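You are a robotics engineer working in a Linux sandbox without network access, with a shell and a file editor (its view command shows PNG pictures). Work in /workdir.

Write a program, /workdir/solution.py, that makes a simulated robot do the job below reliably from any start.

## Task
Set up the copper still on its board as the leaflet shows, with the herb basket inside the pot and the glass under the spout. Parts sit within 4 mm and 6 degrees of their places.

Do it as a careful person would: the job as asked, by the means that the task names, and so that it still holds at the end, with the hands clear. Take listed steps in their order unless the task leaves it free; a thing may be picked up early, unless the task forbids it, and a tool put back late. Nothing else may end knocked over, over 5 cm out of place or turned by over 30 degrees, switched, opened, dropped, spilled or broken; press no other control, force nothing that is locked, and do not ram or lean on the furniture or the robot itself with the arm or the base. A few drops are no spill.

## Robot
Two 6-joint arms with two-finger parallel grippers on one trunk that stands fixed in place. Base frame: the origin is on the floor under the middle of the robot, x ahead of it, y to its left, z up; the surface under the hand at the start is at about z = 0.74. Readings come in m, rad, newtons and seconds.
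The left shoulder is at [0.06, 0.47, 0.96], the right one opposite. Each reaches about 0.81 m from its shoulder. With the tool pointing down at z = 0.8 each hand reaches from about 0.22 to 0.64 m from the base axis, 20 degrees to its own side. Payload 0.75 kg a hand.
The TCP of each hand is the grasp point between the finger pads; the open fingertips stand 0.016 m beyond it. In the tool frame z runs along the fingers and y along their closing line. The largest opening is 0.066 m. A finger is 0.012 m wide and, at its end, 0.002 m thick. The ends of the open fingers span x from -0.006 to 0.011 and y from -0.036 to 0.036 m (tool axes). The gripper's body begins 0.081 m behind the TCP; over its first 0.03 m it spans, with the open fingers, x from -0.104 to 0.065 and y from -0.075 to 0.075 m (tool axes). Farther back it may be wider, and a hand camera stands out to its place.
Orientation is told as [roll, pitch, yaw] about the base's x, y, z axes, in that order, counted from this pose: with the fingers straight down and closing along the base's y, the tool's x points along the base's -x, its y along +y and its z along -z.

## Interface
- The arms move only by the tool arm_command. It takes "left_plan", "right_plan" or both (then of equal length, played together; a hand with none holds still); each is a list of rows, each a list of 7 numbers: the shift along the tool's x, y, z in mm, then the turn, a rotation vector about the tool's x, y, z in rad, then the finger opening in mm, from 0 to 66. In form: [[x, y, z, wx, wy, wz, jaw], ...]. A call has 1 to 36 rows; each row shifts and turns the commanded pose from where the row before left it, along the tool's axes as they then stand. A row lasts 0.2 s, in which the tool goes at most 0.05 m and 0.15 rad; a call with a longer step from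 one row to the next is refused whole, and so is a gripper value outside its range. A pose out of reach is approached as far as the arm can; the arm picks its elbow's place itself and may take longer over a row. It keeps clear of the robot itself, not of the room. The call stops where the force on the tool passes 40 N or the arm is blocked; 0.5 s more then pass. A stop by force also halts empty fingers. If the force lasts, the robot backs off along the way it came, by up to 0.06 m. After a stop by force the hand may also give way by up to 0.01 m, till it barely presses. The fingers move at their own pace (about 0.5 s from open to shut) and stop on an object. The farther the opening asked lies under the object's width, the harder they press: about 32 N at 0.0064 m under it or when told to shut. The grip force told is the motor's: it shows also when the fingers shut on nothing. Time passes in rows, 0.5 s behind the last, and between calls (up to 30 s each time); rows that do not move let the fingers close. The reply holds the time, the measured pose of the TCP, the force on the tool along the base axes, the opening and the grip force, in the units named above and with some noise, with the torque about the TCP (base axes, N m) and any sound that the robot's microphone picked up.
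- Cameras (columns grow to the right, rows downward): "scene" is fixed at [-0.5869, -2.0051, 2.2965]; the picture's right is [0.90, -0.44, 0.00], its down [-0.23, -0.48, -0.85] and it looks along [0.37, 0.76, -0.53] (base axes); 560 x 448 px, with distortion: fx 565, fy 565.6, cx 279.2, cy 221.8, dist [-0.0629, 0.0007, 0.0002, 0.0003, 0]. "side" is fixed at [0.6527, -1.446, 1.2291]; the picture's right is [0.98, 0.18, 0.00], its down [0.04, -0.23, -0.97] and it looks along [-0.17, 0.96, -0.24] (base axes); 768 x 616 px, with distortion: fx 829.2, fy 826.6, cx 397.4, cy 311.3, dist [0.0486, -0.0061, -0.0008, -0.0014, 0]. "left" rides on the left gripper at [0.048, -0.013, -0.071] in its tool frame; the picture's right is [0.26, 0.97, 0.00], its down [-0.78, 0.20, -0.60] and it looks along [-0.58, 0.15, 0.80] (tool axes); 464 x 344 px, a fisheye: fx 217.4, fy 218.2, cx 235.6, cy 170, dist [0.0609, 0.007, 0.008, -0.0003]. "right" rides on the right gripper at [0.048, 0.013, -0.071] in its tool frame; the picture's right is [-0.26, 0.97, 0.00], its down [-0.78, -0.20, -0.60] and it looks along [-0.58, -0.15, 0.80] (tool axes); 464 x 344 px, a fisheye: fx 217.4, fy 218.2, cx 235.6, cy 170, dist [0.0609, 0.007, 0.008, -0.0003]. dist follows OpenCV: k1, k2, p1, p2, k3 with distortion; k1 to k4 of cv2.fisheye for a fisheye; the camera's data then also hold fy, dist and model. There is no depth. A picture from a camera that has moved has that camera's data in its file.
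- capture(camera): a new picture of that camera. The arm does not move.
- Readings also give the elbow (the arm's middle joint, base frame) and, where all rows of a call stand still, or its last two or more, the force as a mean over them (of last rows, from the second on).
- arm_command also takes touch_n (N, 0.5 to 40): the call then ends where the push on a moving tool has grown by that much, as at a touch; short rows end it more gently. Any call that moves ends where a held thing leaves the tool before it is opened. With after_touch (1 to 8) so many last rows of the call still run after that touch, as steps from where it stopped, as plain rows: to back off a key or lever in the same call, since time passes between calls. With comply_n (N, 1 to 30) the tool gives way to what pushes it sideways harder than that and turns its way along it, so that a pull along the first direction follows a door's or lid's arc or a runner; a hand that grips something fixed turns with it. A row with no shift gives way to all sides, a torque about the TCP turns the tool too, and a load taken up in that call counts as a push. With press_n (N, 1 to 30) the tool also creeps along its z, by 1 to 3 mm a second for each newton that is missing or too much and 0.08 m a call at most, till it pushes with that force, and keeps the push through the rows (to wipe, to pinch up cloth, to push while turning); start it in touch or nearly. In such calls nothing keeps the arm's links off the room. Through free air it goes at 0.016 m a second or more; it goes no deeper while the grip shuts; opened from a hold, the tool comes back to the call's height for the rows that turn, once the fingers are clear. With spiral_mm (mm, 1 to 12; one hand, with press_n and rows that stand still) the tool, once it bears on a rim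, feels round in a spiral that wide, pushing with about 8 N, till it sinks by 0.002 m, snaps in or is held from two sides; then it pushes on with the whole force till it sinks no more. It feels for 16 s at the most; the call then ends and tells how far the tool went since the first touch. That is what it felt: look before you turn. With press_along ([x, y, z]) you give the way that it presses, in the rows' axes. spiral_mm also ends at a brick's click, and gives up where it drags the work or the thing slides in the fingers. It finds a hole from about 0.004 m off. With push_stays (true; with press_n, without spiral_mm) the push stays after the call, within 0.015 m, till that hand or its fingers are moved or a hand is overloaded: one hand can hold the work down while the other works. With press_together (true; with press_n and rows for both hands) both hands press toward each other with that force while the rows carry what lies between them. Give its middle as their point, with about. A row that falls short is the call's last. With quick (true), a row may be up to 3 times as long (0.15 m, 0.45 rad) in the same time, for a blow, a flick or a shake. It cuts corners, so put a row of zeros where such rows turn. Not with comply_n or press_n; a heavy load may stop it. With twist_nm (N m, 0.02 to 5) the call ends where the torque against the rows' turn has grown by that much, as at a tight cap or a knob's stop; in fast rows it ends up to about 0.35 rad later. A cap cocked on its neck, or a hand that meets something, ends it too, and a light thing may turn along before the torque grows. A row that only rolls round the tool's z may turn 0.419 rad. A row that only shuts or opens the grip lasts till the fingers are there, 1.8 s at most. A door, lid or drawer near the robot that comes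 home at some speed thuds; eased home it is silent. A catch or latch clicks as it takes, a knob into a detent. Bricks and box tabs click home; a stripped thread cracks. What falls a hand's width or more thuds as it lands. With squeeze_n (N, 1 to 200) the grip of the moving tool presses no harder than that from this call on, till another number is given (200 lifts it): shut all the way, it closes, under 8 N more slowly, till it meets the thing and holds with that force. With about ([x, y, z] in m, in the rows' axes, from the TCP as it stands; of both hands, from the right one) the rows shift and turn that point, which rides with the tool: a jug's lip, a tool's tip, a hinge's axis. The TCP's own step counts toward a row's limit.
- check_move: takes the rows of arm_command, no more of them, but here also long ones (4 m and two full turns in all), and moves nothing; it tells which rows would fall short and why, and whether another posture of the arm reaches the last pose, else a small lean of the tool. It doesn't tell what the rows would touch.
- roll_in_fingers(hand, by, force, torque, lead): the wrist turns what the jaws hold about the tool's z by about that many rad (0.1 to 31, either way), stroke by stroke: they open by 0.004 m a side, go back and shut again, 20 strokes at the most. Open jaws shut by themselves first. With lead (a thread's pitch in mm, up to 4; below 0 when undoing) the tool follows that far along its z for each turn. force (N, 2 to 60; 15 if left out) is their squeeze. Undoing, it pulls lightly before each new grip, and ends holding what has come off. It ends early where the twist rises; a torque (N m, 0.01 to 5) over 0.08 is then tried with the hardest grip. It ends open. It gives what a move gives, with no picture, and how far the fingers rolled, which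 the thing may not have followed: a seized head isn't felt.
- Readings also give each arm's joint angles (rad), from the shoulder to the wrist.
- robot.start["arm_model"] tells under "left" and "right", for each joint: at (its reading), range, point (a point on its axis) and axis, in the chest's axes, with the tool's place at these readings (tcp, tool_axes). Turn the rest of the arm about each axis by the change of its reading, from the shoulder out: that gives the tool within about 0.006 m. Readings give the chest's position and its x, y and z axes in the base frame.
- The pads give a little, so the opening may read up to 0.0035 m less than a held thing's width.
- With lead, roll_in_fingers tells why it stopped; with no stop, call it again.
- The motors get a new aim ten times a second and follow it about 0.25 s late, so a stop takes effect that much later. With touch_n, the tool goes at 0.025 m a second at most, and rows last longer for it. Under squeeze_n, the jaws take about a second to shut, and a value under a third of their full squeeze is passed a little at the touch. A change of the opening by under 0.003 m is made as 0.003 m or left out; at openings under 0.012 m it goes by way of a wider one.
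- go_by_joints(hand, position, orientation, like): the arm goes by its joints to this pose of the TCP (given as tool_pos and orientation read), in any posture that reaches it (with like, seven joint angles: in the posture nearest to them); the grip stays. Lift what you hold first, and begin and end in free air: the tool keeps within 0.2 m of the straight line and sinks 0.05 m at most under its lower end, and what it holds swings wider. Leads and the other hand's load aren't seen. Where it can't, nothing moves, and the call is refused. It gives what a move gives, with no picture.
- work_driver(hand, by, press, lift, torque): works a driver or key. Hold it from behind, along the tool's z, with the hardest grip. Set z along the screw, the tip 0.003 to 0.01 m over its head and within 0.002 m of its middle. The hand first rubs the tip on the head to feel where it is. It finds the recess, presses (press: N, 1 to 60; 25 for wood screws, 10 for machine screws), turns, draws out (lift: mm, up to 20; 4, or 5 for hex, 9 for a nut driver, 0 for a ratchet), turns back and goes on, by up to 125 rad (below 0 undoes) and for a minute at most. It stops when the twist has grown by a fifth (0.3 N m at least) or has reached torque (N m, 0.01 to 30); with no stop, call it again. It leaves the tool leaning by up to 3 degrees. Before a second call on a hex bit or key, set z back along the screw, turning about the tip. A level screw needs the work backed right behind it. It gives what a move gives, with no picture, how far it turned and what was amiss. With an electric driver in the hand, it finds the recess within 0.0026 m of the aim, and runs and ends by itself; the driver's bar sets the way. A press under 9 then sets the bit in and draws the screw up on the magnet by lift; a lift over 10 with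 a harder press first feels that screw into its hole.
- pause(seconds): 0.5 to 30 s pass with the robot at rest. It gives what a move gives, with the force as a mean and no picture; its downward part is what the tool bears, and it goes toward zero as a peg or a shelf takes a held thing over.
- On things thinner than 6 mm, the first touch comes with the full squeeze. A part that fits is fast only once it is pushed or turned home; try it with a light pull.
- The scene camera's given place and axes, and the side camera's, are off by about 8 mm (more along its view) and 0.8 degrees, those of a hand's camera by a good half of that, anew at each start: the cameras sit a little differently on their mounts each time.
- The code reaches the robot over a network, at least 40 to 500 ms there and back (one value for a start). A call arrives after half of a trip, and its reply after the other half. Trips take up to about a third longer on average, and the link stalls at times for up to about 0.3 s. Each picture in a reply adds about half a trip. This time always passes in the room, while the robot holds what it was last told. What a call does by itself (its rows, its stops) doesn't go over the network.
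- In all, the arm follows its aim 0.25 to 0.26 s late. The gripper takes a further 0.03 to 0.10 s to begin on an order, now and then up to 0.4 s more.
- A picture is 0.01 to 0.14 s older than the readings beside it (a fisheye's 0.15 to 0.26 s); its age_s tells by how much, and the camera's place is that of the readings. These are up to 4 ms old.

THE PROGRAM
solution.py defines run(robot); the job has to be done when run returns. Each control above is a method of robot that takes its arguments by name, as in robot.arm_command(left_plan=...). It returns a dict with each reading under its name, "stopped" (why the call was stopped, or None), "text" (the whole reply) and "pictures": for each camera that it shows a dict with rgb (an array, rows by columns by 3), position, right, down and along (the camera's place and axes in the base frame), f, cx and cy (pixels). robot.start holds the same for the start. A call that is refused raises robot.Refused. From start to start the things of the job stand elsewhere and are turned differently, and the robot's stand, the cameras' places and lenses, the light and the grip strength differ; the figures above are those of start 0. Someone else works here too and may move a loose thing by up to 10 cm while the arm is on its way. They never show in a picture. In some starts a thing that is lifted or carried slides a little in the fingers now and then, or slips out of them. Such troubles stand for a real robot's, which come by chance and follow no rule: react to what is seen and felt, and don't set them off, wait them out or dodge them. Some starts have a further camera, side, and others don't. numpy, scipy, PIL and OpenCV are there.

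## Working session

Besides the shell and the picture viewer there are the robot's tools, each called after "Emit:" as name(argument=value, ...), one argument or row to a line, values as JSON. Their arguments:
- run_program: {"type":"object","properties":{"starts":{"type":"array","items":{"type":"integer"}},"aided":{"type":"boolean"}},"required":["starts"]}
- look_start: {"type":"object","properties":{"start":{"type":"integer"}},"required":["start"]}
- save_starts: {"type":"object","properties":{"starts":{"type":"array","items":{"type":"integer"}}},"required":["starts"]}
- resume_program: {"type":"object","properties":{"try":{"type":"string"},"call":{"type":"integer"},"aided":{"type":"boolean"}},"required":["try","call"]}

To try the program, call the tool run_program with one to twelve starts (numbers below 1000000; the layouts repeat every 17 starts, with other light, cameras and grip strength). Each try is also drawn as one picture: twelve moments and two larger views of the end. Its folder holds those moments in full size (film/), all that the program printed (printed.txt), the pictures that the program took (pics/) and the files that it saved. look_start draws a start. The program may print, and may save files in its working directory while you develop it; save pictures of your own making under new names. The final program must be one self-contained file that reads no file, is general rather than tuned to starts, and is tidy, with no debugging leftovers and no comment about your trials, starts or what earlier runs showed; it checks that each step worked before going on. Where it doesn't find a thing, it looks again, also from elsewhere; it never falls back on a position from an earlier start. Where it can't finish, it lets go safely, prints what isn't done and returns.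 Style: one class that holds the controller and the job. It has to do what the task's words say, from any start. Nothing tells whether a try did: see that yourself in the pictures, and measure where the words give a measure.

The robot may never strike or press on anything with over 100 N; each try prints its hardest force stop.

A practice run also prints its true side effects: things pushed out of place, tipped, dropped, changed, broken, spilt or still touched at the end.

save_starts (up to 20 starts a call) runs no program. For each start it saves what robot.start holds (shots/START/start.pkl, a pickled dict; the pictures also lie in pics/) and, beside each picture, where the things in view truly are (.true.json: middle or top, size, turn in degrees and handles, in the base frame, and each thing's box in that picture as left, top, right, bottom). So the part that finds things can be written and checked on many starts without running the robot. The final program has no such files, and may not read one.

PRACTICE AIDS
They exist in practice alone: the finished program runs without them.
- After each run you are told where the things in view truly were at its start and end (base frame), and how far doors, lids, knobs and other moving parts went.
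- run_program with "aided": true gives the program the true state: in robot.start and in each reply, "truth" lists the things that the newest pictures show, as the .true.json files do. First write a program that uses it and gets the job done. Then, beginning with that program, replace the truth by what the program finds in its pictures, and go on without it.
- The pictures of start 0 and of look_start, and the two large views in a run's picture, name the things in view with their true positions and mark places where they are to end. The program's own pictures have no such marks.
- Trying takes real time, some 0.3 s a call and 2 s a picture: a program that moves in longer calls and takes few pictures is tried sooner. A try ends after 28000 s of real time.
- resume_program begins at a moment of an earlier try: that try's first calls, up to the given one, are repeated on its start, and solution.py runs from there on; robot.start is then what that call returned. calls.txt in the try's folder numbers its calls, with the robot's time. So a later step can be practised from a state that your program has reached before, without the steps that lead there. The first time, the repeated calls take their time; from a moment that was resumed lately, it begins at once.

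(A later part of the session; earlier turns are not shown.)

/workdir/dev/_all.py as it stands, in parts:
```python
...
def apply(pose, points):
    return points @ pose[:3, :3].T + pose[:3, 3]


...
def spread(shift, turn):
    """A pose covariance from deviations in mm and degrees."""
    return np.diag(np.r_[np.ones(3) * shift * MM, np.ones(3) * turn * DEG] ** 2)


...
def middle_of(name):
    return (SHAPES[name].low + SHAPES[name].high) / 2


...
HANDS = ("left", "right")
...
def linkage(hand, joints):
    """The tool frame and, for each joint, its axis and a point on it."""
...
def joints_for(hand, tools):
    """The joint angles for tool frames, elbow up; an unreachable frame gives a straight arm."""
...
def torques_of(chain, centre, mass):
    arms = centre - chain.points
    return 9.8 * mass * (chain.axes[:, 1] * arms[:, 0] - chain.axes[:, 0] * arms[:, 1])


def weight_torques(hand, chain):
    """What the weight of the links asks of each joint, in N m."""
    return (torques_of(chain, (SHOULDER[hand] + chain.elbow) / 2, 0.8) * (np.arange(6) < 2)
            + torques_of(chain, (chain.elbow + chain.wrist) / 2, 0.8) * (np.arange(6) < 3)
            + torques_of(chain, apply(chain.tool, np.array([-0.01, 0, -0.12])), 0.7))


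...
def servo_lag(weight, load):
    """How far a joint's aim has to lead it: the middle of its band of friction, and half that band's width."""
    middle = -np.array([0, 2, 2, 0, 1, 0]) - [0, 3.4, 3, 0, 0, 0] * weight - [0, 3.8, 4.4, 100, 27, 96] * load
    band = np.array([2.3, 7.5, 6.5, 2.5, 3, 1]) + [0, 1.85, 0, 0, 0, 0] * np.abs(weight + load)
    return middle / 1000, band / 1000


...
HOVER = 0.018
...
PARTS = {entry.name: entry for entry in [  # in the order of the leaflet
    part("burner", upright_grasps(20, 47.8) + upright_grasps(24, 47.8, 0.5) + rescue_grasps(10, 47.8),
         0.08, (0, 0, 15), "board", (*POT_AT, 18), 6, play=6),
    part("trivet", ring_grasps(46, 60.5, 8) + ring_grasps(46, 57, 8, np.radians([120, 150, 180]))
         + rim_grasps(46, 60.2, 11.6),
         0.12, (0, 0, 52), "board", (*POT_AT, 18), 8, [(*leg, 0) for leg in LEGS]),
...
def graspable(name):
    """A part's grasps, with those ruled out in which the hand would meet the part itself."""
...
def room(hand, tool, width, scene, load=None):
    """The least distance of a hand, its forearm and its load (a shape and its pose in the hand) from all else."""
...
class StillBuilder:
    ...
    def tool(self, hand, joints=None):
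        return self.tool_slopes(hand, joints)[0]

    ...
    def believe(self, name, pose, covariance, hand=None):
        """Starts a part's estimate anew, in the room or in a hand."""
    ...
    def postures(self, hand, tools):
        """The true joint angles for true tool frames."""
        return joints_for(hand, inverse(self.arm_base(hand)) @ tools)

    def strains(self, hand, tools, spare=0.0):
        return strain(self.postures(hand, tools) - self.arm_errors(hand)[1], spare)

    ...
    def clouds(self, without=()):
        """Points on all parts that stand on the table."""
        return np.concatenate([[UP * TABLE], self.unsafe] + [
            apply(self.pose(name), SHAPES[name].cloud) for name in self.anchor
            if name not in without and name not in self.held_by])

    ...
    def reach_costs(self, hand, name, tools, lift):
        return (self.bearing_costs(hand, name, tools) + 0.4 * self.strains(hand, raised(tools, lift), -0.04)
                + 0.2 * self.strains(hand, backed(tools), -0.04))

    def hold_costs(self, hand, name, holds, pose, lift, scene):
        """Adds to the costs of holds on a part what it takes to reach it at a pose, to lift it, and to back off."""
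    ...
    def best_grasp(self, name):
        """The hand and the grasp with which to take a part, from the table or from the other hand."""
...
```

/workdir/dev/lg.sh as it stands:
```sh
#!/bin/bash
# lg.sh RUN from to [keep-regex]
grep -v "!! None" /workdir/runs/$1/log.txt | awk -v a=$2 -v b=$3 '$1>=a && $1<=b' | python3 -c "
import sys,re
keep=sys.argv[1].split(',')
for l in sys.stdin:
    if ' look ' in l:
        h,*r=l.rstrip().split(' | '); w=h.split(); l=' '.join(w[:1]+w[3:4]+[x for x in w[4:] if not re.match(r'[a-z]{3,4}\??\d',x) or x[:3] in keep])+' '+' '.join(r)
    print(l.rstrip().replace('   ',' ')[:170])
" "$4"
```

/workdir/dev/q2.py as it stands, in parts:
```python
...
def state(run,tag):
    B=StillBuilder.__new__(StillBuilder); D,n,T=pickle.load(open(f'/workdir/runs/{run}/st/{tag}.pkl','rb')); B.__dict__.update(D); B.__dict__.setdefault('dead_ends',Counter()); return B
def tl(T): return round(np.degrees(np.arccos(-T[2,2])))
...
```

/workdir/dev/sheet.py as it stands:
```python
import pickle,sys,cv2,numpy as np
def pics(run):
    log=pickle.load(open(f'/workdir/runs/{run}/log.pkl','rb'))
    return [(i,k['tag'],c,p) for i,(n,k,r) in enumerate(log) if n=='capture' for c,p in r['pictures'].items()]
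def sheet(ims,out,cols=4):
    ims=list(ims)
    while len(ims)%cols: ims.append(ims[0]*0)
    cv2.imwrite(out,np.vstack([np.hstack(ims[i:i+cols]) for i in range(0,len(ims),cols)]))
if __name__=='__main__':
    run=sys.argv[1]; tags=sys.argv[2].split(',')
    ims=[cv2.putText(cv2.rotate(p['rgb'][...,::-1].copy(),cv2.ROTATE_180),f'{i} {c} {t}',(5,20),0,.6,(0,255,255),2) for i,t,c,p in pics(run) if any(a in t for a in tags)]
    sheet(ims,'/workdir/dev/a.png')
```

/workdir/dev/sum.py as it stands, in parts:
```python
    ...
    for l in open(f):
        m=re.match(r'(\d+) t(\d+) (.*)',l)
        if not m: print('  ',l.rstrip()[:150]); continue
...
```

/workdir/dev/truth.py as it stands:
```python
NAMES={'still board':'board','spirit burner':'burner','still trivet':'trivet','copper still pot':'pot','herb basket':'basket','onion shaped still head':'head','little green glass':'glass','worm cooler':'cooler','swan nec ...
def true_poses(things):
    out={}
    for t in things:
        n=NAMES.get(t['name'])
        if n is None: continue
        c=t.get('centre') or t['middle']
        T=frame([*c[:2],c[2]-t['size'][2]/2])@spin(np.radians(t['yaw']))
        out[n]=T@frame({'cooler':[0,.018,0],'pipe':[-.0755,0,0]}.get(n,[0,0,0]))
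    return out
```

```bash
cd /workdir; dev/lg.sh 026_start78 598 680 the,pip | cut -c1-140 | grep -v " jaw r 66\| jaw l 66\|watch" | head -60
```

```text
600 r ther93 grip (-0.4 -0.2 36.8) w32.3 seat (-0.8 0.5 38.4) lean 0.9 true z1074 tilt 1 d(4.4 -5.1 0.4)
602 l pipe81 ther63 grip (-0.3 -0.2 36.8) w32.3 seat (-0.5 0.1 39.7) lean 0.9 true z1075 tilt 1 d(4.5 -5.4 0.7)
605 r ther96 grip (-0.3 -0.1 36.8) w32.3 seat (0.4 0.7 28.5) lean 0.3 true z1064 tilt 1 d(3.4 -5.9 0.5)
608 l pipe94 ther77 grip (-0.3 -0.1 36.8) w32.3 seat (1.2 -0.2 28.7) lean 0.3 true z1064 tilt 1 d(4.1 -5.8 0.7)
611 r ther95 grip (-0.2 0.0 36.8) w32.3 seat (0.1 0.0 24.1) lean 0.4 true z1060 tilt 1 d(3.0 -5.6 0.0)
612 l pipe96 ther72 grip (-0.2 0.0 36.8) w32.3 seat (0.0 0.1 24.2) lean 0.4 true z1060 tilt 1 d(3.0 -5.5 0.1)
612 t1336 LOWER right thermometer
614 r pipe87 ther94 grip (-0.2 0.0 36.8) w32.3 seat (0.4 0.6 13.1) lean 0.2 true z1049 tilt 1 d(3.3 -6.0 0.1)
615 l pipe96 ther74 grip (-0.2 0.0 36.8) w32.3 seat (0.3 0.6 13.2) lean 0.2 true z1049 tilt 1 d(3.2 -5.9 0.1)
617 r pipe91 ther96 grip (-0.2 0.0 36.7) w32.3 seat (-0.0 0.5 10.1) lean 0.6 true z1045 tilt 2 d(3.9 -6.1 1.0)
618 l pipe96 ther80 grip (-0.1 0.1 36.7) w32.3 seat (-0.1 0.6 10.1) lean 0.6 true z1045 tilt 2 d(3.8 -6.1 1.0)
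620 r pipe87 ther95 grip (-0.2 -0.0 36.8) w32.3 seat (1.1 0.0 0.6) lean 0.6 true z1036 tilt 1 d(3.9 -6.6 0.5)
621 l pipe95 grip (-0.2 -0.0 36.8) w32.3 seat (1.1 0.0 0.6) lean 0.6 true z1036 tilt 1 d(3.9 -6.6 0.5)
621 t1344 LET_GO right thermometer
622 t1347 jaw r 46 -> 46.4 F 0.1
623 r pipe87 ther90 seat (1.3 -0.0 0.8) lean 4.8 true z1036 tilt 5 d(6.1 -4.7 0.6)
624 t1350 INSPECT thermometer
625 r pipe89 ther79 seat (1.5 0.0 0.6) lean 4.8 true z1036 tilt 5 d(6.2 -4.6 0.4)
626 l pipe95 ther86 seat (1.4 0.1 0.7) lean 4.8 true z1036 tilt 5 d(6.1 -4.5 0.5)
626 t1350 PICK right thermometer tilt 50 at (0.0 0.0 36.5) from (43.6 -8.9 103.6) q (0.8 0.1 1.7 0.1 0.6 -0.1)
629 r pipe84 ther67 seat (0.7 0.1 0.7) lean 4.3 true z1036 tilt 5 d(5.5 -4.5 0.4)
631 r pipe84 ther74 seat (0.5 0.0 0.7) lean 3.9 true z1036 tilt 5 d(5.3 -4.6 0.5)
633 r pipe85 ther79 seat (0.4 0.0 0.7) lean 3.7 true z1036 tilt 5 d(5.1 -4.6 0.5)
636 r pipe84 ther86 seat (0.3 0.1 0.7) lean 3.8 true z1036 tilt 5 d(5.0 -4.5 0.5)
637 t1377 jaw r 0 -> 32.3 F 33.5
639 r pipe85 ther73 grip (-0.7 -0.1 37.0) w32.3 seat (0.3 0.4 41.6) lean 3.2 true z1077 tilt 3 d(4.0 -4.2 0.4)
639 t1379 INSERT right thermometer
641 r pipe85 ther86 grip (-0.5 0.0 37.0) w32.3 seat (1.4 0.1 38.5) lean 0.2 true z1074 tilt 1 d(4.1 -5.6 0.3)
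643 l pipe91 ther92 grip (-0.7 0.6 36.9) w32.3 seat (1.4 -0.1 40.1) lean 0.4 true z1075 tilt 1 d(4.1 -5.7 0.9)
646 r pipe81 ther87 grip (-0.6 0.4 36.9) w32.3 seat (-0.9 0.3 27.2) lean 0.5 true z1062 tilt 0 d(2.8 -6.4 1.0)
649 l pipe91 ther84 grip (-0.6 0.4 36.9) w32.3 seat (0.3 -0.0 29.4) lean 0.2 true z1064 tilt 0 d(4.0 -5.7 1.2)
654 r pipe82 ther85 grip (-0.5 0.4 36.9) w32.3 seat (0.1 -1.3 22.6) lean 0.2 true z1058 tilt 0 d(2.8 -6.0 0.4)
655 l pipe91 ther84 grip (-0.5 0.3 36.9) w32.3 seat (0.2 -1.2 22.6) lean 0.1 true z1058 tilt 0 d(2.9 -5.9 0.4)
658 r pipe81 ther86 grip (-0.5 0.3 36.9) w32.3 seat (-0.7 0.1 23.4) lean 0.3 true z1058 tilt 0 d(3.0 -5.5 1.2)
659 l pipe91 ther81 grip (-0.5 0.3 36.9) w32.3 seat (-0.8 0.1 23.5) lean 0.3 true z1058 tilt 0 d(2.9 -5.6 1.2)
659 t1413 LOWER right thermometer
661 r pipe85 ther88 grip (-0.3 0.0 36.9) w32.3 seat (1.0 0.1 13.5) lean 0.4 true z1049 tilt 1 d(3.7 -5.5 0.3)
662 l pipe92 ther86 grip (-0.4 0.2 36.9) w32.3 seat (0.9 -0.1 13.5) lean 0.4 true z1049 tilt 1 d(3.6 -5.7 0.3)
664 r pipe84 ther84 grip (-0.3 -0.1 36.9) w32.3 seat (0.4 0.9 7.5) lean 0.0 true z1043 tilt 0 d(4.1 -5.7 0.3)
665 l pipe91 ther81 grip (-0.5 0.4 36.8) w32.3 seat (-0.0 0.5 7.5) lean 0.1 true z1043 tilt 0 d(3.7 -6.1 0.3)
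667 r pipe83 ther84 grip (-0.4 0.1 36.9) w32.3 seat (1.2 0.1 0.9) lean 0.6 true z1036 tilt 1 d(3.9 -5.5 0.7)
668 l pipe91 ther86 grip (-0.5 0.2 36.8) w32.3 seat (1.1 0.0 0.9) lean 0.6 true z1036 tilt 1 d(3.8 -5.6 0.7)
668 t1421 LET_GO right thermometer
669 t1423 jaw r 46 -> 46.4 F 0.1
670 r pipe82 ther86 seat (0.9 -0.5 1.0) lean 5.9 true z1036 tilt 6 d(5.6 -6.1 0.8)
671 t1426 INSPECT thermometer
672 r pipe86 ther86 seat (1.4 -0.9 0.7) lean 6.5 true z1036 tilt 6 d(6.1 -6.5 0.5)
673 l pipe92 ther75 seat (1.3 -0.8 0.8) lean 6.4 true z1036 tilt 6 d(6.1 -6.3 0.6)
673 t1426 PICK right thermometer tilt 48 at (0.0 0.0 36.5) from (43.6 -8.9 103.7) q (0.8 0.1 1.6 0.0 0.6 -0.1)
676 r pipe87 ther75 seat (1.3 -1.0 0.8) lean 6.4 true z1036 tilt 6 d(6.0 -6.5 0.6)
678 r pipe80 ther82 seat (1.3 -0.9 0.8) lean 6.3 true z1036 tilt 6 d(6.0 -6.5 0.6)
680 r pipe85 ther79 seat (1.2 -0.9 0.8) lean 6.3 true z1036 tilt 6 d(5.9 -6.4 0.6)
```

```bash
cd /workdir/dev; export OMP_NUM_THREADS=1 OPENBLAS_NUM_THREADS=1; cat > z8.py <<'E'
from lib import *
D=pickle.load(open(f'/workdir/runs/{sys.argv[1]}/st/drives.pkl','rb'))
a,b=int(sys.argv[2]),int(sys.argv[3]); J=[int(c) for c in sys.argv[5]]
for d in D:
    if a<=d['n']<=b and d['hand']==sys.argv[4] and 'q1' in d:
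        h=d['hand']; ch=linkage(h,d['q1']); ms=PARTS[d['load']].mass if d['load'] else 0
        load=torques_of(ch,apply(ch.tool@d['own'],middle_of(d['load'])),ms) if ms else np.zeros(6)
        mid,band=servo_lag(weight_torques(h,ch),load); ref=d['want']
        way=np.sign(d['want']-d['q0'])*(abs(d['want']-d['q0'])>.0006)
        aim=d['want']+way*band+((1+way)*d['lag'][0]+(1-way)*d['lag'][1])/2
        qc=joints_for(h,d['cmd'])-mid
        print(d['n'],int(d['learn']),*['| q0 %5.1f aim %5.1f cen %5.1f q1 %5.1f'%tuple((x[j]-ref[j])*1e3 for x in (d['q0'],aim,qc,d['q1'])) for j in J])
E
python z8.py 026_start107 576 664 right 035
```

```text
576 1 | q0 956.5 aim -31.7 cen  -8.1 q1  -1.5 | q0 -1333.4 aim  22.2 cen   0.4 q1  -8.9 | q0 1521.2 aim -17.3 cen  -3.9 q1   8.6
578 1 | q0   0.1 aim  -7.6 cen  -7.6 q1   1.1 | q0  -8.1 aim  28.4 cen   3.5 q1 -11.9 | q0  11.1 aim -23.3 cen  -6.9 q1  10.9
580 1 | q0   1.8 aim -30.6 cen  -7.6 q1  -5.4 | q0  -5.5 aim  36.8 cen   7.6 q1  -1.7 | q0   0.4 aim -10.7 cen -10.7 q1   7.5
581 1 | q0  -5.2 aim  15.5 cen  -5.7 q1   2.2 | q0  -2.3 aim  37.9 cen   8.2 q1  -0.5 | q0   8.1 aim -31.0 cen -10.7 q1  -0.6
582 1 | q0   2.3 aim -26.9 cen  -6.5 q1  -6.8 | q0  -0.6 aim   8.4 cen   8.4 q1  -6.2 | q0  -0.6 aim -10.5 cen -10.5 q1   3.4
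583 1 | q0  -6.7 aim  13.9 cen  -4.1 q1   2.5 | q0  -6.3 aim  38.3 cen   8.4 q1   2.4 | q0   3.5 aim -30.5 cen -10.5 q1  -6.4
585 1 | q0   3.4 aim -22.1 cen  -5.0 q1  -1.4 | q0   6.8 aim -21.5 cen   7.6 q1 -11.5 | q0 -13.5 aim   9.6 cen  -8.2 q1  15.8
586 1 | q0  -1.4 aim  12.1 cen  -4.5 q1   5.5 | q0 -12.3 aim  36.6 cen  11.6 q1  -1.0 | q0  16.7 aim -26.0 cen -13.7 q1   3.1
587 1 | q0   5.5 aim -21.2 cen  -6.4 q1  -3.7 | q0  -1.1 aim  37.3 cen  11.9 q1  -5.4 | q0   3.3 aim -28.2 cen -14.8 q1   0.2
588 1 | q0  -3.7 aim   8.3 cen  -5.1 q1   1.0 | q0  -5.6 aim  41.1 cen  13.8 q1  -1.3 | q0   0.3 aim -14.9 cen -14.9 q1   3.9
591 1 | q0  -2.0 aim   7.7 cen  -5.5 q1   3.7 | q0   0.0 aim  14.3 cen  14.3 q1  -4.1 | q0   4.6 aim -28.3 cen -14.9 q1   3.4
594 1 | q0   0.3 aim  -6.8 cen  -6.8 q1   6.8 | q0  -5.3 aim  42.0 cen  14.3 q1   4.3 | q0  10.8 aim -30.7 cen -16.1 q1  -0.9
595 1 | q0 249.4 aim -18.6 cen  -6.8 q1  28.7 | q0 -23.1 aim  39.0 cen  12.8 q1  -7.4 | q0 127.4 aim -30.0 cen -15.7 q1  18.9
596 1 | q0 -243.3 aim   5.1 cen -16.8 q1  -2.7 | q0  51.1 aim -13.4 cen  15.4 q1 -10.6 | q0 -172.3 aim  -1.4 cen -22.3 q1   9.9
598 1 | q0 456.3 aim -38.7 cen -15.9 q1  -8.4 | q0 -561.0 aim  44.2 cen  19.1 q1   3.8 | q0 2257.4 aim -43.3 cen -25.8 q1 -15.2
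600 1 | q0 -591.1 aim   6.9 cen -12.9 q1  -6.3 | q0 699.3 aim  -6.0 cen  17.8 q1   8.2 | q0 -4483.2 aim  -8.3 cen -20.5 q1 -11.0
603 1 | q0 405.4 aim -32.8 cen -10.7 q1  -4.2 | q0 -708.8 aim  41.6 cen  14.9 q1   0.7 | q0 3828.6 aim -32.6 cen -16.6 q1  -2.7
606 1 | q0 -40.0 aim  11.3 cen  -9.3 q1   0.1 | q0 -106.4 aim  41.1 cen  14.7 q1  -3.6 | q0 109.6 aim -30.7 cen -15.6 q1  -1.8
608 1 | q0 -16.8 aim  11.3 cen  -9.3 q1  -3.9 | q0 -55.5 aim  43.6 cen  15.9 q1   1.2 | q0  50.3 aim -29.4 cen -15.0 q1  -7.5
609 1 | q0  -4.1 aim  14.0 cen  -7.9 q1  -0.2 | q0   0.6 aim  15.5 cen  15.5 q1  -0.2 | q0  -7.1 aim  -0.6 cen -12.4 q1   0.5
611 1 | q0 -20.8 aim  14.1 cen  -7.8 q1   1.3 | q0 -50.3 aim  42.8 cen  15.5 q1   2.1 | q0  42.7 aim -24.2 cen -12.6 q1   4.6
614 0 | q0  -0.1 aim  -8.3 cen  -8.3 q1  -3.2 | q0  40.1 aim -11.8 cen  14.9 q1  -2.2 | q0 -49.3 aim  -1.0 cen -14.2 q1  -0.4
616 1 | q0 -429.1 aim  13.2 cen  -8.3 q1  -3.1 | q0 -992.7 aim  41.3 cen  14.7 q1  -8.0 | q0  63.8 aim -27.4 cen -14.2 q1   5.8
622 1 | q0  -2.0 aim  13.2 cen  -8.3 q1  -1.3 | q0  25.9 aim -11.8 cen  17.5 q1  19.4 | q0 -17.2 aim  -1.0 cen -16.2 q1 -23.2
623 1 | q0  -1.3 aim  14.2 cen  -7.8 q1  -3.0 | q0  19.4 aim -25.3 cen  10.8 q1  12.8 | q0 -23.2 aim  15.3 cen  -8.1 q1 -18.0
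624 1 | q0  -3.0 aim  16.2 cen  -6.8 q1   0.5 | q0  12.8 aim -34.3 cen   6.3 q1  -3.2 | q0 -18.0 aim  27.8 cen  -1.8 q1  -1.6
625 1 | q0   0.5 aim  -7.0 cen  -7.0 q1   0.0 | q0  -3.2 aim  46.9 cen   7.4 q1  16.0 | q0  -1.7 aim  29.0 cen  -1.3 q1 -13.1
630 1 | q0  -2.4 aim  15.9 cen  -7.0 q1  -0.8 | q0  -4.7 aim  35.7 cen   1.8 q1  20.8 | q0   2.2 aim -31.5 cen   3.3 q1 -21.8
631 1 | q0  -0.8 aim  16.4 cen  -6.7 q1  -0.4 | q0  20.9 aim -32.0 cen  -5.5 q1 -21.1 | q0 -21.8 aim  38.1 cen  10.9 q1  20.0
634 0 | q0  -0.0 aim  -6.6 cen  -6.6 q1  -3.3 | q0 -77.0 aim  21.1 cen   1.9 q1  -7.4 | q0  84.7 aim -16.2 cen   4.0 q1  10.2
637 0 | q0  -0.0 aim  -6.6 cen  -6.6 q1  -2.2 | q0  38.7 aim -17.2 cen   1.9 q1  -7.0 | q0 -43.2 aim  24.1 cen   4.0 q1   5.9
642 1 | q0  -5.4 aim  16.7 cen  -6.6 q1  -0.1 | q0  15.2 aim -17.2 cen   1.9 q1 -17.3 | q0 -19.9 aim  24.1 cen   4.0 q1  19.3
645 0 | q0  -0.6 aim  -6.5 cen  -6.5 q1  -4.2 | q0 -90.7 aim  21.1 cen   8.0 q1  -2.7 | q0 103.1 aim -16.2 cen  -2.8 q1  11.0
648 0 | q0  -0.0 aim  -6.5 cen  -6.5 q1  -2.3 | q0  39.0 aim  -5.1 cen   8.0 q1 -10.2 | q0 -43.6 aim  10.6 cen  -2.8 q1   9.4
653 1 | q0  -7.6 aim  16.7 cen  -6.5 q1  -0.9 | q0  41.6 aim  -5.1 cen   8.0 q1 -19.9 | q0 -43.0 aim  10.6 cen  -2.8 q1  21.7
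656 0 | q0  -1.1 aim  17.3 cen  -6.2 q1   0.9 | q0 -94.3 aim  21.1 cen  15.0 q1 -22.3 | q0 106.2 aim -16.2 cen -10.4 q1  22.6
659 0 | q0   0.6 aim  -6.2 cen  -6.2 q1  -1.0 | q0 -51.9 aim  21.1 cen  15.0 q1   9.6 | q0  56.9 aim -16.2 cen -10.4 q1 -14.7
662 0 | q0  -1.1 aim  17.3 cen  -6.2 q1   1.5 | q0 -37.8 aim  21.1 cen  15.0 q1  -9.4 | q0  39.6 aim -16.2 cen -10.4 q1  11.3
```

```bash
cd /workdir/dev; export OMP_NUM_THREADS=1 OPENBLAS_NUM_THREADS=1; cat > z9.py <<'E'
from lib import *
import glob,re
recs=[]
for f in sorted(glob.glob('/workdir/runs/02[2456]_start*/st/drives.pkl')):
    D=pickle.load(open(f,'rb')); run=f.split('/')[3]; T={}
    for l in open(f.replace('st/drives.pkl','log.txt')):
        m=re.match(r'(\d+) t(\d+) ',l)
        if m: T[int(m[1])]=int(m[2])
    ks=sorted(T); 
    for d in D:
        if 'q1' not in d: d['bad']=1
        h=d['hand']; d['run']=run; d['t']=np.interp(d['n'],ks,[T[k] for k in ks])
        if 'q1' in d:
            ch=linkage(h,d['want']); ms=PARTS[d['load']].mass if d['load'] else 0
            d['ld']=torques_of(ch,apply(ch.tool@d['own'],PARTS[d['load']].centre),ms) if ms else np.zeros(6)
            d['wt']=weight_torques(h,ch); d['mid'],d['band']=servo_lag(d['wt'],d['ld'])
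            d['way']=np.sign(d['want']-d['q0'])*(abs(d['want']-d['q0'])>.0006)
            d['cen']=joints_for(h,d['cmd'])-d['mid']
            d['aim']=d['want']+d['way']*d['band']+((1+d['way'])*d['lag'][0]+(1-d['way'])*d['lag'][1])/2
    for h in HANDS: recs.append([d for d in D if d['hand']==h])
pickle.dump(recs,open('recs.pkl','wb'))
R=[]
for L in recs:
    for a,b in zip(L,L[1:]):
        if 'q1' in a and a['load']==b['load'] and b['n']-a['n']>1: R.append(np.r_[b['t']-a['t'],(a['cen']-a['q1'])*1e3,(b['q0']-a['q1'])*1e3])
R=np.array(R); R=R[np.abs(R[:,7:]).max(1)<30]
for lo,hi in ((0,4),(4,8),(8,20),(20,60),(60,1000)):
    S=R[(R[:,0]>=lo)&(R[:,0]<hi)]; print(lo,hi,len(S),'slope',np.array([np.polyfit(S[:,1+j],S[:,7+j],1)[0] for j in range(6)]),'sd',S[:,7:].std(0),'mean',S[:,7:].mean(0))
E
python z9.py
```

```text
0 4 2333 slope [0.   0.05 0.09 0.05 0.07 0.07] sd [1.13 1.95 3.42 3.6  2.41 3.64] mean [ 0.02 -0.12  0.44  0.35  0.2  -0.2 ]
4 8 1727 slope [ 0.04 -0.01 -0.01  0.05  0.07  0.07] sd [1.02 1.83 3.01 2.14 2.16 2.33] mean [ 0.07 -0.29  0.33  0.17  0.12 -0.18]
8 20 1578 slope [0.06 0.04 0.07 0.06 0.08 0.08] sd [1.03 1.58 3.23 3.02 2.26 3.03] mean [ 0.06 -0.64 -0.23  0.16  0.1  -0.17]
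20 60 858 slope [0.07 0.1  0.2  0.15 0.17 0.1 ] sd [2.18 2.18 4.13 3.34 2.69 3.13] mean [-0.01 -2.15 -0.14  0.25  0.15 -0.15]
60 1000 119 slope [0.04 0.3  0.31 0.22 0.24 0.1 ] sd [3.03 3.06 4.53 3.33 3.3  3.26] mean [ 0.43 -3.46 -0.53 -0.18  0.47  0.2 ]
```

```bash
cd /workdir/dev; export OMP_NUM_THREADS=1 OPENBLAS_NUM_THREADS=1; cat > z10.py <<'E'
import pickle,numpy as np
np.set_printoptions(precision=2,suppress=True,linewidth=190)
recs=pickle.load(open('recs.pkl','rb'))
# moves in which a joint stood still: drift against the centre's offset
R=[]
for L in recs:
    for d in L:
        if 'q1' in d and np.abs(d['want']-d['q0']).max()<.15:
            for j in range(6):
                R.append((j,d['way'][j],(d['q1']-d['want'])[j]*1e3,(d['cen']-d['want'])[j]*1e3,(d['aim']-d['want'])[j]*1e3,(d['want']-d['q0'])[j]*1e3,d['learn']))
R=np.array(R)
for j in range(6):
    S=R[(R[:,0]==j)&(R[:,1]==0)]; print('still',j,len(S),'sd',S[:,2].std().round(2),'slope on centre',np.polyfit(S[:,3],S[:,2],1),'centre mean sd',S[:,3].mean().round(1),S[:,3].std().round(1))
for j in range(6):
    for lo,hi in ((0.6,2),(2,5),(5,12),(12,150)):
        S=R[(R[:,0]==j)&(abs(R[:,5])>lo)&(abs(R[:,5])<hi)&(R[:,6]==1)]; print('moved',j,lo,hi,len(S),'over mean %.1f sd %.1f'%((S[:,2]*S[:,1]).mean(),(S[:,2]*S[:,1]).std()),'slope on centre %.2f'%np.polyfit(S[:,3],S[:,2],1)[0],'half band %.1f'%((S[:,4]-S[:,3])*S[:,1]).mean())
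E
python z10.py
```

```text
still 0 1895 sd 0.95 slope on centre [ 0.12 -0.02] centre mean sd 0.1 1.9
still 1 680 sd 1.14 slope on centre [ 0.01 -0.26] centre mean sd -1.4 4.5
still 2 421 sd 2.99 slope on centre [ 0.05 -0.29] centre mean sd 5.2 5.0
still 3 540 sd 3.71 slope on centre [0.09 0.02] centre mean sd 0.1 4.5
still 4 476 sd 3.06 slope on centre [ 0.16 -0.13] centre mean sd 1.5 3.6
still 5 451 sd 4.64 slope on centre [0.15 0.02] centre mean sd -0.0 3.7
moved 0 0.6 2 1907 over mean 0.1 sd 1.4 slope on centre 0.10 half band 2.7
moved 0 2 5 964 over mean -0.2 sd 2.0 slope on centre 0.10 half band 3.3
moved 0 5 12 174 over mean -0.4 sd 2.9 slope on centre 0.15 half band 4.9
moved 0 12 150 698 over mean -0.1 sd 2.2 slope on centre 0.22 half band 2.5
moved 1 0.6 2 1195 over mean 0.7 sd 2.4 slope on centre 0.05 half band 22.3
moved 1 2 5 1373 over mean -0.1 sd 3.0 slope on centre 0.05 half band 22.3
moved 1 5 12 761 over mean -0.9 sd 4.1 slope on centre -0.03 half band 22.4
moved 1 12 150 1046 over mean -0.9 sd 9.1 slope on centre 1.07 half band 21.7
moved 2 0.6 2 753 over mean 1.1 sd 3.9 slope on centre 0.09 half band 6.5
moved 2 2 5 1307 over mean 0.5 sd 4.7 slope on centre 0.07 half band 6.6
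moved 2 5 12 1293 over mean -0.6 sd 5.3 slope on centre 0.10 half band 6.6
moved 2 12 150 1305 over mean -1.2 sd 8.6 slope on centre 0.56 half band 6.6
moved 3 0.6 2 952 over mean 0.5 sd 4.7 slope on centre 0.12 half band 2.8
moved 3 2 5 1318 over mean 0.6 sd 5.3 slope on centre 0.09 half band 3.4
moved 3 5 12 1247 over mean 0.7 sd 6.6 slope on centre 0.14 half band 3.6
moved 3 12 150 1057 over mean -0.3 sd 7.3 slope on centre 0.15 half band 3.8
moved 4 0.6 2 1004 over mean 0.5 sd 3.6 slope on centre 0.15 half band 2.0
moved 4 2 5 1434 over mean 0.2 sd 3.9 slope on centre 0.17 half band 2.2
moved 4 5 12 871 over mean -0.2 sd 4.2 slope on centre 0.18 half band 2.2
moved 4 12 150 1265 over mean -0.3 sd 4.7 slope on centre 0.32 half band 2.2
moved 5 0.6 2 789 over mean 0.2 sd 5.1 slope on centre 0.35 half band 1.6
moved 5 2 5 1360 over mean 0.4 sd 5.7 slope on centre 0.20 half band 1.7
moved 5 5 12 1373 over mean 0.2 sd 6.5 slope on centre 0.26 half band 1.4
moved 5 12 150 1106 over mean -0.4 sd 7.6 slope on centre 0.17 half band 1.3
```

```bash
cd /workdir/dev; export OMP_NUM_THREADS=1 OPENBLAS_NUM_THREADS=1; cat > z11.py <<'E'
import pickle,numpy as np
np.set_printoptions(precision=2,suppress=True,linewidth=190)
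recs=[[d for d in L if 'q1' in d] for L in pickle.load(open('recs.pkl','rb'))]
recs=[[d for d in L if not(d['run']=='025_start56' and d['n']>220)] for L in recs]
def score(make):
    E=[];W=[]
    for L in recs:
        est=make()
        for d in L:
            way=d['way']; obs=(d['aim']-d['q1']-way*d['band'])*1e3; big=np.abs(d['want']-d['q0']).max()
            pred=est.predict(d,big)
            if big<.15 and d['learn']: E.append(np.where(way!=0,obs-pred,np.nan))
            if d['learn']: est.update(d,obs,big)
    E=np.array(E); return np.sqrt(np.nanmean(E**2,0))
class Now:
    def __init__(s,g=.7,gb=None): s.l=np.zeros((2,6)); s.g=g; s.gb=g if gb is None else gb
    def predict(s,d,big): w=d['way']; s.p=((1+w)*s.l[0]+(1-w)*s.l[1])/2; return s.p
    def update(s,d,obs,big): s.l+=(s.g if big<.15 else s.gb)*np.clip(obs-s.p,-30,30)*np.array([d['way']>0,d['way']<0])
class Two:
    def __init__(s,gc,gb,gcb,gbb,keep=1): s.c=np.zeros(6); s.b=np.zeros(6); s.g=(gc,gb,gcb,gbb); s.keep=keep
    def predict(s,d,big):
        if big>.15: s.c*=s.keep
        s.p=s.c+d['way']*s.b; return s.p
    def update(s,d,obs,big):
        e=np.clip(obs-s.p,-15,15)*(d['way']!=0); gc,gb=s.g[:2] if big<.15 else s.g[2:]
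        s.c+=gc*e; s.b+=gb*e*d['way']
print('now',score(Now))
for g,gb in ((.5,.5),(.35,.35),(.2,.2),(.35,.1),(.5,.15)): print(g,gb,score(lambda:Now(g,gb)))
for a in ((.35,.35,.35,.35),(.2,.2,.2,.2),(.2,.1,.2,.1),(.1,.1,.1,.1),(.3,.1,.2,.05),(.2,.1,.1,.05),(.2,.1,.2,.1,.7),(.3,.1,.2,.1,.7),(.3,.2,.2,.1,.8),(0,.15,0,.1),(.45,.1,.3,.05,.8)): print(a,score(lambda:Two(*a)))
E
python z11.py
```

```text
now [1.85 3.49 5.27 6.15 4.02 6.45]
0.5 0.5 [1.86 3.41 5.21 6.25 3.99 6.48]
0.35 0.35 [1.94 3.44 5.28 6.52 4.07 6.68]
0.2 0.2 [2.14 3.58 5.49 7.07 4.26 7.13]
0.35 0.1 [2.03 3.53 5.41 6.89 4.21 6.96]
0.5 0.15 [1.89 3.46 5.32 6.61 4.12 6.72]
(0.35, 0.35, 0.35, 0.35) [1.85 3.52 5.27 6.21 4.02 6.54]
(0.2, 0.2, 0.2, 0.2) [1.9  3.47 5.27 6.52 4.04 6.72]
(0.2, 0.1, 0.2, 0.1) [2.12 3.39 5.29 6.82 4.09 7.1 ]
(0.1, 0.1, 0.1, 0.1) [2.18 3.57 5.51 7.18 4.27 7.28]
(0.3, 0.1, 0.2, 0.05) [2.26 3.32 5.22 6.85 4.06 7.22]
(0.2, 0.1, 0.1, 0.05) [2.28 3.45 5.35 7.06 4.17 7.31]
(0.2, 0.1, 0.2, 0.1, 0.7) [2.1  3.41 5.38 6.69 4.04 6.95]
(0.3, 0.1, 0.2, 0.1, 0.7) [2.08 3.33 5.28 6.65 4.01 6.95]
(0.3, 0.2, 0.2, 0.1, 0.8) [1.89 3.33 5.2  6.38 3.96 6.67]
(0, 0.15, 0, 0.1) [2.74 5.74 8.82 8.13 5.3  7.79]
(0.45, 0.1, 0.3, 0.05, 0.8) [2.22 3.23 5.15 6.71 4.01 7.16]
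```

```bash
cd /workdir; python - <<'E'
import json,glob,re
for s in range(17):
    out={}
    for f in glob.glob(f'/workdir/shots/{s}/pics/*.true.json'):
        j=json.load(open(f)); 
        for t in (j if isinstance(j,list) else j['things']): out[t['name']]=t
    known=('still','burner','basket','glass','cooler','pipe','thermometer')
    print(s,[(n,t.get('centre') or t.get('top'),t.get('size'),t.get('yaw')) for n,t in out.items() if not any(k in n for k in known)], 'maxx',max((t['centre'][0],n[:12]) for n,t in out.items() if any(k in n for k in known)))
E
dev/lg.sh 026_start68 165 196 bas | cut -c1-140 | head -30; cat dev/v.py | head -40
```

```text
0 [] maxx (0.747, 'herb basket')
1 [] maxx (0.671, 'onion shaped')
2 [] maxx (0.591, 'pipe rest')
3 [] maxx (0.565, 'copper still')
4 [] maxx (0.691, 'herb basket')
5 [] maxx (0.699, 'herb basket')
6 [] maxx (0.698, 'onion shaped')
7 [] maxx (0.732, 'onion shaped')
8 [] maxx (0.636, 'herb basket')
9 [] maxx (0.6, 'swan neck pi')
10 [] maxx (0.661, 'onion shaped')
11 [] maxx (0.661, 'little green')
12 [] maxx (0.65, 'onion shaped')
13 [] maxx (0.665, 'swan neck pi')
14 [] maxx (0.764, 'onion shaped')
15 [] maxx (0.674, 'pipe rest')
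16 [] maxx (0.623, 'spirit burne')
165 r seat (1.6 -0.5 0.2) lean 0.4 true z816 tilt 0 d(-5.4 4.0 -0.2)
165 t321 ===== basket wall 372
165 t321 PICK left basket tilt 67 at (0.0 0.0 57.0) from (74.5 36.1 74.0) q (0.0 1.0 1.2 2.0 0.5 -2.2)
168 l bask82 lean 0.1 true z740 tilt 0 d(-1.7 3.3 0.0)
170 t335  MOVED basket (66.0 -7.0 0.0) yaw -1.0 tilt 0
170 l bask?34 lean 0.1 true z740 tilt 0 d(-67.7 10.3 0.0)
171 l bask?31 lean 0.1 true z740 tilt 0 d(-67.8 10.3 0.0)
171 t335 FAIL in pick Lost('the basket is not where it was')
171 t335 FAIL in advance Lost('the basket is not where it was')
171 t335 RECOVER
172 t336 jaw l 44 -> 43.7 F 0.0
175 t346 jaw r 66 -> 66.0 F 0.1
175 t346 LOSE basket
175 t346 FIND_AGAIN basket
177 l
177 t351 watch az -10 dip 46 d 0.25
179 l
179 t355 watch az 34 dip 31 d 0.30
181 l
181 t363 watch az -56 dip 31 d 0.30
181 t363 MEASURE basket
182 t371  drive l 1 err (2.3 0.9 5.6) 0.7deg F(9.8 -0.4 -1.1)
183 l bask85 lean 0.5 true z740 tilt 0 d(0.6 2.2 -1.4)
183 t371 watch az -18 dip 29 d 0.21
183 in watch Failure('the right camera finds no place to look from')
183 t371 LOSE basket
183 t371 FAIL in advance Failure('no hand can bring the basket to its place')
183 t371 RECOVER
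184 t374 jaw l 66 -> 65.7 F 0.0
187 t383 jaw r 66 -> 66.0 F 0.0
from lib import *
# python v.py RUN call[:crop] ...   overlays of the filter's poses
def load(run,c):
    d=pickle.load(open(f'/workdir/runs/{run}/v/{c}.pkl','rb')); L=d['lens']; L['rgb']=cv2.imdecode(L['rgb'],1)
    v=make_view(L); v.camera=d['camera']; v.d=d; return v
def draw(v,s=2,names=None,dots=True,label=''):
    d=v.d; back=inverse(v.camera); items=[]
    if dots:
      for n,P in d['poses'].items():
        if names and n not in names: continue
        others=[(SHAPES[m],back@Q,.0003) for m,Q in d['poses'].items() if m!=n]
        p,_=visible_edges(v,SHAPES[n],back@P,others,4.0)
        items.append((apply(back@P,p),(0,255,0) if n!=d['active'] else (255,0,255)))
    return overlay(v,items,s,label)
def crop(v,im,s,point,half):
    u=project(v.lens,apply(inverse(v.camera),np.array(point))); H,W=im.shape[:2]
    x,y=int(W-u[0]*s),int(H-u[1]*s); x=np.clip(x,half,W-half); y=np.clip(y,half,H-half)
    return im[y-half:y+half,x-half:x+half].copy()
if __name__=='__main__':
    run=sys.argv[1]; ims=[]
    for a in sys.argv[2:]:
        a=a.split(':'); v=load(run,a[0].rstrip('n')); dots=not a[0].endswith('n')
        if len(a)==1: ims.append(draw(v,1.5,dots=dots,label=a[0]))
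        else:
            s=float(a[3]) if len(a)>3 else 3; P=v.d['poses'][a[1]]
            im=crop(v,draw(v,s,dots=dots),s,apply(P,UP*float(a[2])*MM),250); ims.append(cv2.putText(im,a[0],(5,20),0,.55,(0,255,255),2))
    cols=3 if ims[0].shape[1]<600 else 2
    while len(ims)%cols and len(ims)>cols: ims.append(0*ims[0])
    cv2.imwrite('/workdir/dev/a.png',np.concatenate([np.concatenate(ims[i:i+cols],1) for i in range(0,len(ims),cols)]))
```

```bash
cd /workdir/dev; export OMP_NUM_THREADS=1 OPENBLAS_NUM_THREADS=1; python v.py 026_start68 177n 179n 181n 183n; grep -h -o '"name": "leaflet"[^}]*' ../shots/*/pics/*.json | head -3; python - <<'E'
import json,glob
f=glob.glob('/workdir/start0/pics/*scene*.json'); print(f); print(open(f[0]).read()[:600])
E
```

```text
['/workdir/start0/pics/000_scene.json']
{"position": [-0.5869, -2.0051, 2.2965], "right": [0.8992, -0.4376, 0.0], "down": [-0.2326, -0.4779, -0.8471], "along": [0.3707, 0.7617, -0.5315], "f": 565.0, "cx": 279.2, "cy": 221.8, "fy": 565.6, "dist": [-0.0629, 0.0007, 0.0002, 0.0003, 0], "model": "radial", "age_s": 0.03}
```

View /workdir/dev/a.png

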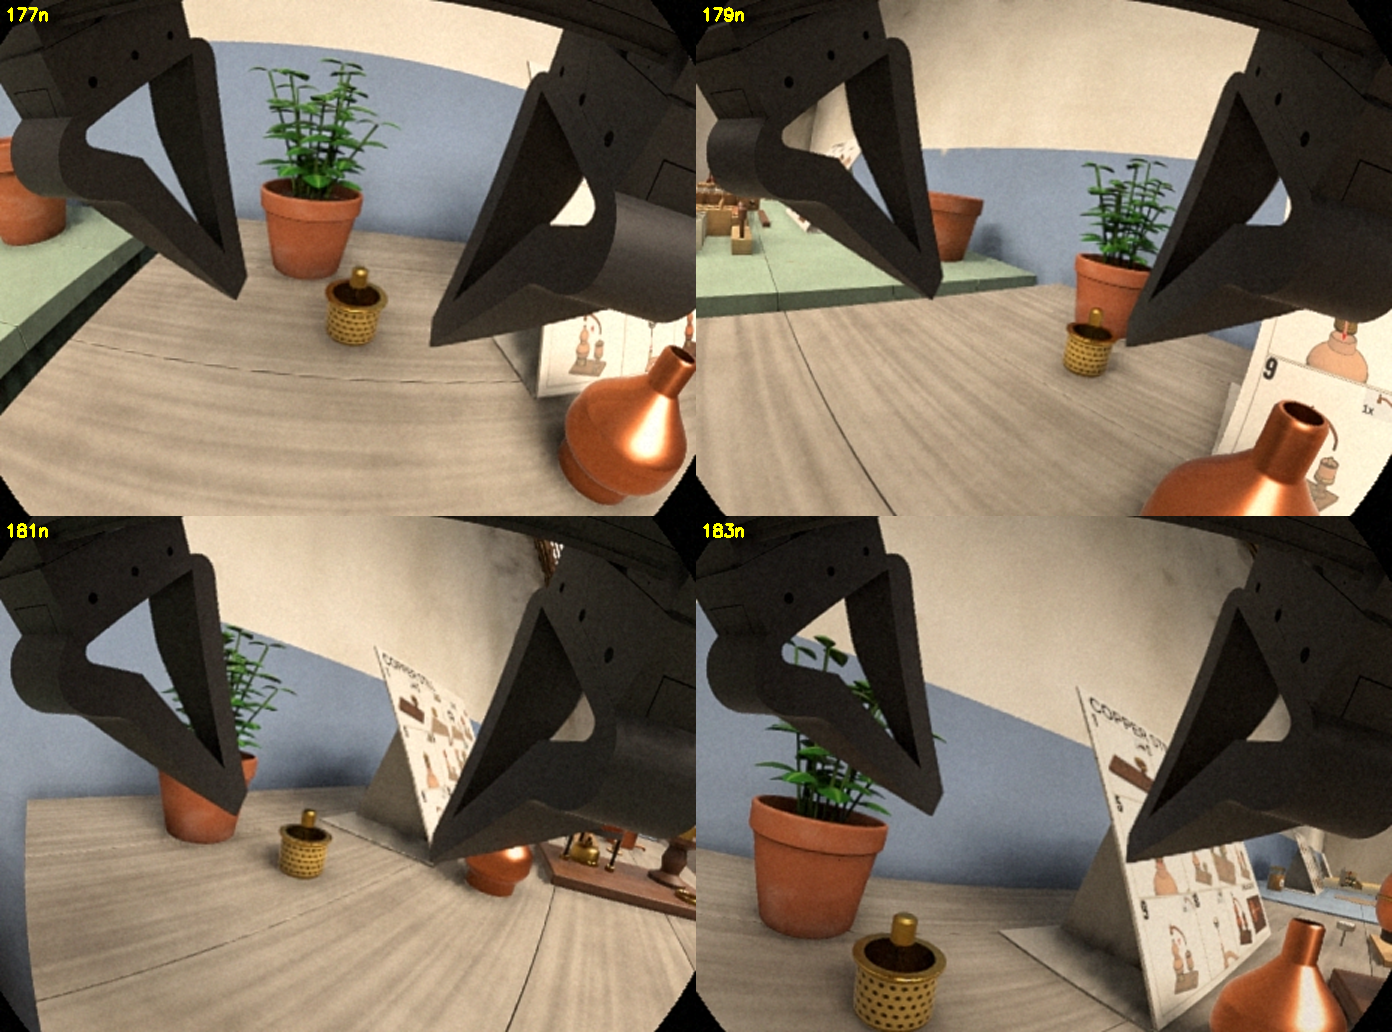

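```bash
cd /workdir/dev; export OMP_NUM_THREADS=1 OPENBLAS_NUM_THREADS=1; ls ../runs/026_start68/st | tr '\n' ' ' | cut -c1-300; echo; grep -n "look" ../runs/026_start107/log.txt | grep "lean 1[78]" | head -3 | cut -c1-160; ls ../runs/026_start107/st | sort -V | tr '\n' ' ' | cut -c150-500; cat > z12.py <<'E'
from q2 import *
run,tag,call,n=sys.argv[1:5]
B=state(run,tag); P=load(run,call).d['poses'][n]; B.believe(n,P,spread(1,1)); print(n,P[:3,3],'axis',P[:3,2])
part=graspable(n); scene=B.clouds([n])
for h in HANDS:
    T=P@part.frames
    r=part.cost+B.reach_costs(h,n,T,HOVER); c=B.hold_costs(h,n,(part.frames,part.opening,part.cost),P,HOVER,scene)
    print(h,len(c),'self-free',np.isfinite(part.cost).sum(),'strain',np.isfinite(part.cost+B.strains(h,T)).sum(),'reach',np.isfinite(r).sum(),'room',np.isfinite(c).sum())
    for i in np.argsort(c)[:min(4,np.isfinite(c).sum())]: print('   ',c[i].round(1),'part tilt',tl(part.frames[i]),'world',tl(T[i]),B.postures(h,T[i]))
    for i in np.argsort(r)[:min(4,np.isfinite(r).sum())]: print('  r',r[i].round(1),'part tilt',tl(part.frames[i]),'world',tl(T[i]),B.postures(h,T[i]),round(room(h,T[i],part.opening[i],scene)*1e3,1))
    if not np.isfinite(r).any():
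        Q=B.postures(h,T); ok=np.isfinite(part.cost)
        for i in np.argsort(-Q[:,2]*ok)[:4]: print('  q',tl(T[i]),Q[i],round(room(h,T[i],part.opening[i],scene)*1e3,1))
try: print(B.best_grasp(n))
except Failure as e: print(e)
E
python z12.py 026_start68 c187 183 basket
```

```text
basket.pkl burner.pkl c100.pkl c128.pkl c141.pkl c165.pkl c175.pkl c187.pkl c199.pkl c211.pkl c223.pkl c235.pkl c247.pkl c259.pkl c271.pkl c283.pkl c295.pkl c307.pkl c319.pkl c331.pkl c343.pkl c355.pkl c367.pkl c379.pkl c391.pkl c403.pkl c415.pkl c427.pkl c439.pkl c46.pkl c60.pkl c84.pkl drives.pkl 

pkl c385.pkl c459.pkl c512.pkl c525.pkl c543.pkl c574.pkl c596.pkl c616.pkl c672.pkl c681.pkl c743.pkl c755.pkl c767.pkl c779.pkl c791.pkl c801.pkl c813.pkl c823.pkl c835.pkl c845.pkl c857.pkl c869.pkl c879.pkl c891.pkl c901.pkl c911.pkl c921.pkl c931.pkl c943.pkl cooler.pkl drives.pkl end.pkl glass.pkl head.pkl pipe.pkl pot.pkl thermometer.pkl triv
basket [0.81 0.35 0.74] axis [-0.01 -0.    1.  ]
left 936 self-free 936 strain 0 reach 0 room 0
  q 75 [ 0.17  1.28  0.77 -2.96  0.23  2.97] -15.9
  q 83 [ 0.17  1.33  0.76 -3.04  0.4   3.05] -25.5
  q 75 [ 0.13  1.29  0.75  2.58  0.25 -2.64] -20.5
  q 83 [ 0.12  1.34  0.75  2.79  0.41 -2.84] -22.6
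right 936 self-free 936 strain 0 reach 0 room 0
  q 15 [0.8  1.34 0.2  0.18 1.78 0.82] -119.0
  q 7 [0.81 1.34 0.2  0.09 1.69 0.82] -104.2
  q 0 [ 0.83  1.33  0.2  -0.01  1.6   0.83] -90.3
  q 8 [ 0.85  1.33  0.2  -0.1   1.52  0.85] -89.1
no hand can bring the basket to its place
```

```bash
cd /workdir; dev/lg.sh 026_start90 410 462 pip | cut -c1-170 | grep -v " jaw r 66\| jaw l 66\|watch" | head -44; cd dev; export OMP_NUM_THREADS=1 OPENBLAS_NUM_THREADS=1; grep -n " look " ../runs/026_start107/log.txt | awk -F: '$1>0' | grep -v "lean [0-9]\.\|lean 6" | awk '/lean/' | tail -32 | head -3 | cut -c1-170
```

```text
410 l pipe96 seat (0.5 0.4 1.0) yaw -0.0 lean 0.3 true z840 tilt 0 d(-0.5 1.8 1.4)
410 t930 ===== pipe wall 1020
410 t930 PICK right pipe tilt 15 at (52.0 0.0 116.8) from (56.4 -22.5 75.2) q (0.3 0.7 1.2 0.2 1.1 -1.7)
413 r pipe84 lean 0.2 true z752 tilt 0 d(-0.2 0.6 -0.1)
415 r pipe87 lean 0.2 true z752 tilt 0 d(-0.2 0.7 -0.1)
417 r pipe81 lean 0.2 true z752 tilt 0 d(-0.2 0.7 -0.1)
419 r pipe80 lean 0.2 true z752 tilt 0 d(-0.1 0.7 -0.1)
420 t982 jaw r 0 -> 13.3 F 29.6
421 t984  !! stopped in row 6 (right hand): the held thing left the tool; the commanded pose is now the measured one ['stopped in row 6 (right hand): the held thing left 
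422 t985 FAIL in drive Stopped('the right arm was stopped: stopped in row 6 (right hand): the held thing left the tool; the commanded pose is now the measured one')
422 t985 FAIL in drive Stopped('the right arm was stopped: stopped in row 6 (right hand): the held thing left the tool; the commanded pose is now the measured one')
422 t985 FAIL in pick Stopped('the right arm was stopped: stopped in row 6 (right hand): the held thing left the tool; the commanded pose is now the measured one')
422 t985 FAIL in advance Stopped('the right arm was stopped: stopped in row 6 (right hand): the held thing left the tool; the commanded pose is now the measured one')
422 t985 RECOVER
423 t987 jaw r 0 -> 0.0 F 23.1
423 t987 LOSE pipe
425 t990 jaw r 14 -> 14.0 F 0.0
426 t993  drive r 1 err (-0.1 -3.2 8.2) 0.5deg F(14.9 4.3 6.1)
427 t999 FIND_AGAIN pipe
428 t1004  drive r 1 err (0.2 -4.2 7.7) 0.4deg F(-0.2 -0.8 1.2)
429 r
430 t1009  drive r 1 err (0.9 -4.7 2.2) 0.8deg F(-14.1 -2.1 -5.9)
431 r
433 r
433 t1018 PICK right pipe tilt 15 at (52.0 0.0 116.8) from (56.4 -22.6 75.2) q (0.3 0.7 1.2 0.2 1.1 1.4)
435 r pipe80 lean 0.3 true z752 tilt 0 d(-0.0 1.3 -0.3)
437 r pipe81 lean 0.3 true z752 tilt 0 d(-0.1 1.4 -0.2)
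439 r pipe82 lean 0.3 true z752 tilt 0 d(-0.1 1.4 -0.0)
443 r pipe83 lean 0.3 true z752 tilt 0 d(-0.0 1.3 -0.0)
444 t1068 jaw r 0 -> 13.4 F 30.5
446 r pipe80 grip (51.7 -0.0 117.7) w13.4 lean 0.4 true z788 tilt 1 d(0.1 0.1 -0.6)
448 t1089  !! stopped in row 5 (right hand): the held thing left the tool; the commanded pose is now the measured one ['heard: thud, thud', 'stopped in row 5 (right hand)
449 t1090 FAIL in drive Stopped('the right arm was stopped: stopped in row 5 (right hand): the held thing left the tool; the commanded pose is now the measured one')
449 t1090 FAIL in drive Stopped('the right arm was stopped: stopped in row 5 (right hand): the held thing left the tool; the commanded pose is now the measured one')
449 t1090 FAIL in advance Stopped('the right arm was stopped: stopped in row 5 (right hand): the held thing left the tool; the commanded pose is now the measured one')
449 t1090 RECOVER
450 t1092 jaw r 0 -> 0.0 F 23.5
450 t1092 LOSE pipe
452 t1095 jaw r 14 -> 14.0 F 0.0
453 t1099 FIND_AGAIN pipe
455 r
457 r
460 r
462 t1141  drive r 1 err (0.6 1.6 5.9) 0.9deg F(2.9 2.6 0.1)
466:672 t1228  look r pipe85 ther57/5 | seat (-9.4 7.2 -0.6) lean 19.5 | true z740 tilt 180 d(-110.8 -245.0 295.5)
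470:676 t1251  look l pipe93 ther?15 | seat (-9.4 7.2 -0.6) lean 19.5 | true z740 tilt 180 d(-110.8 -245.0 295.5)
471:677 t1251  look l pipe95 ther?29/5 | seat (-9.4 7.2 -0.7) lean 19.5 | true z740 tilt 180 d(-110.8 -244.9 295.5)
```

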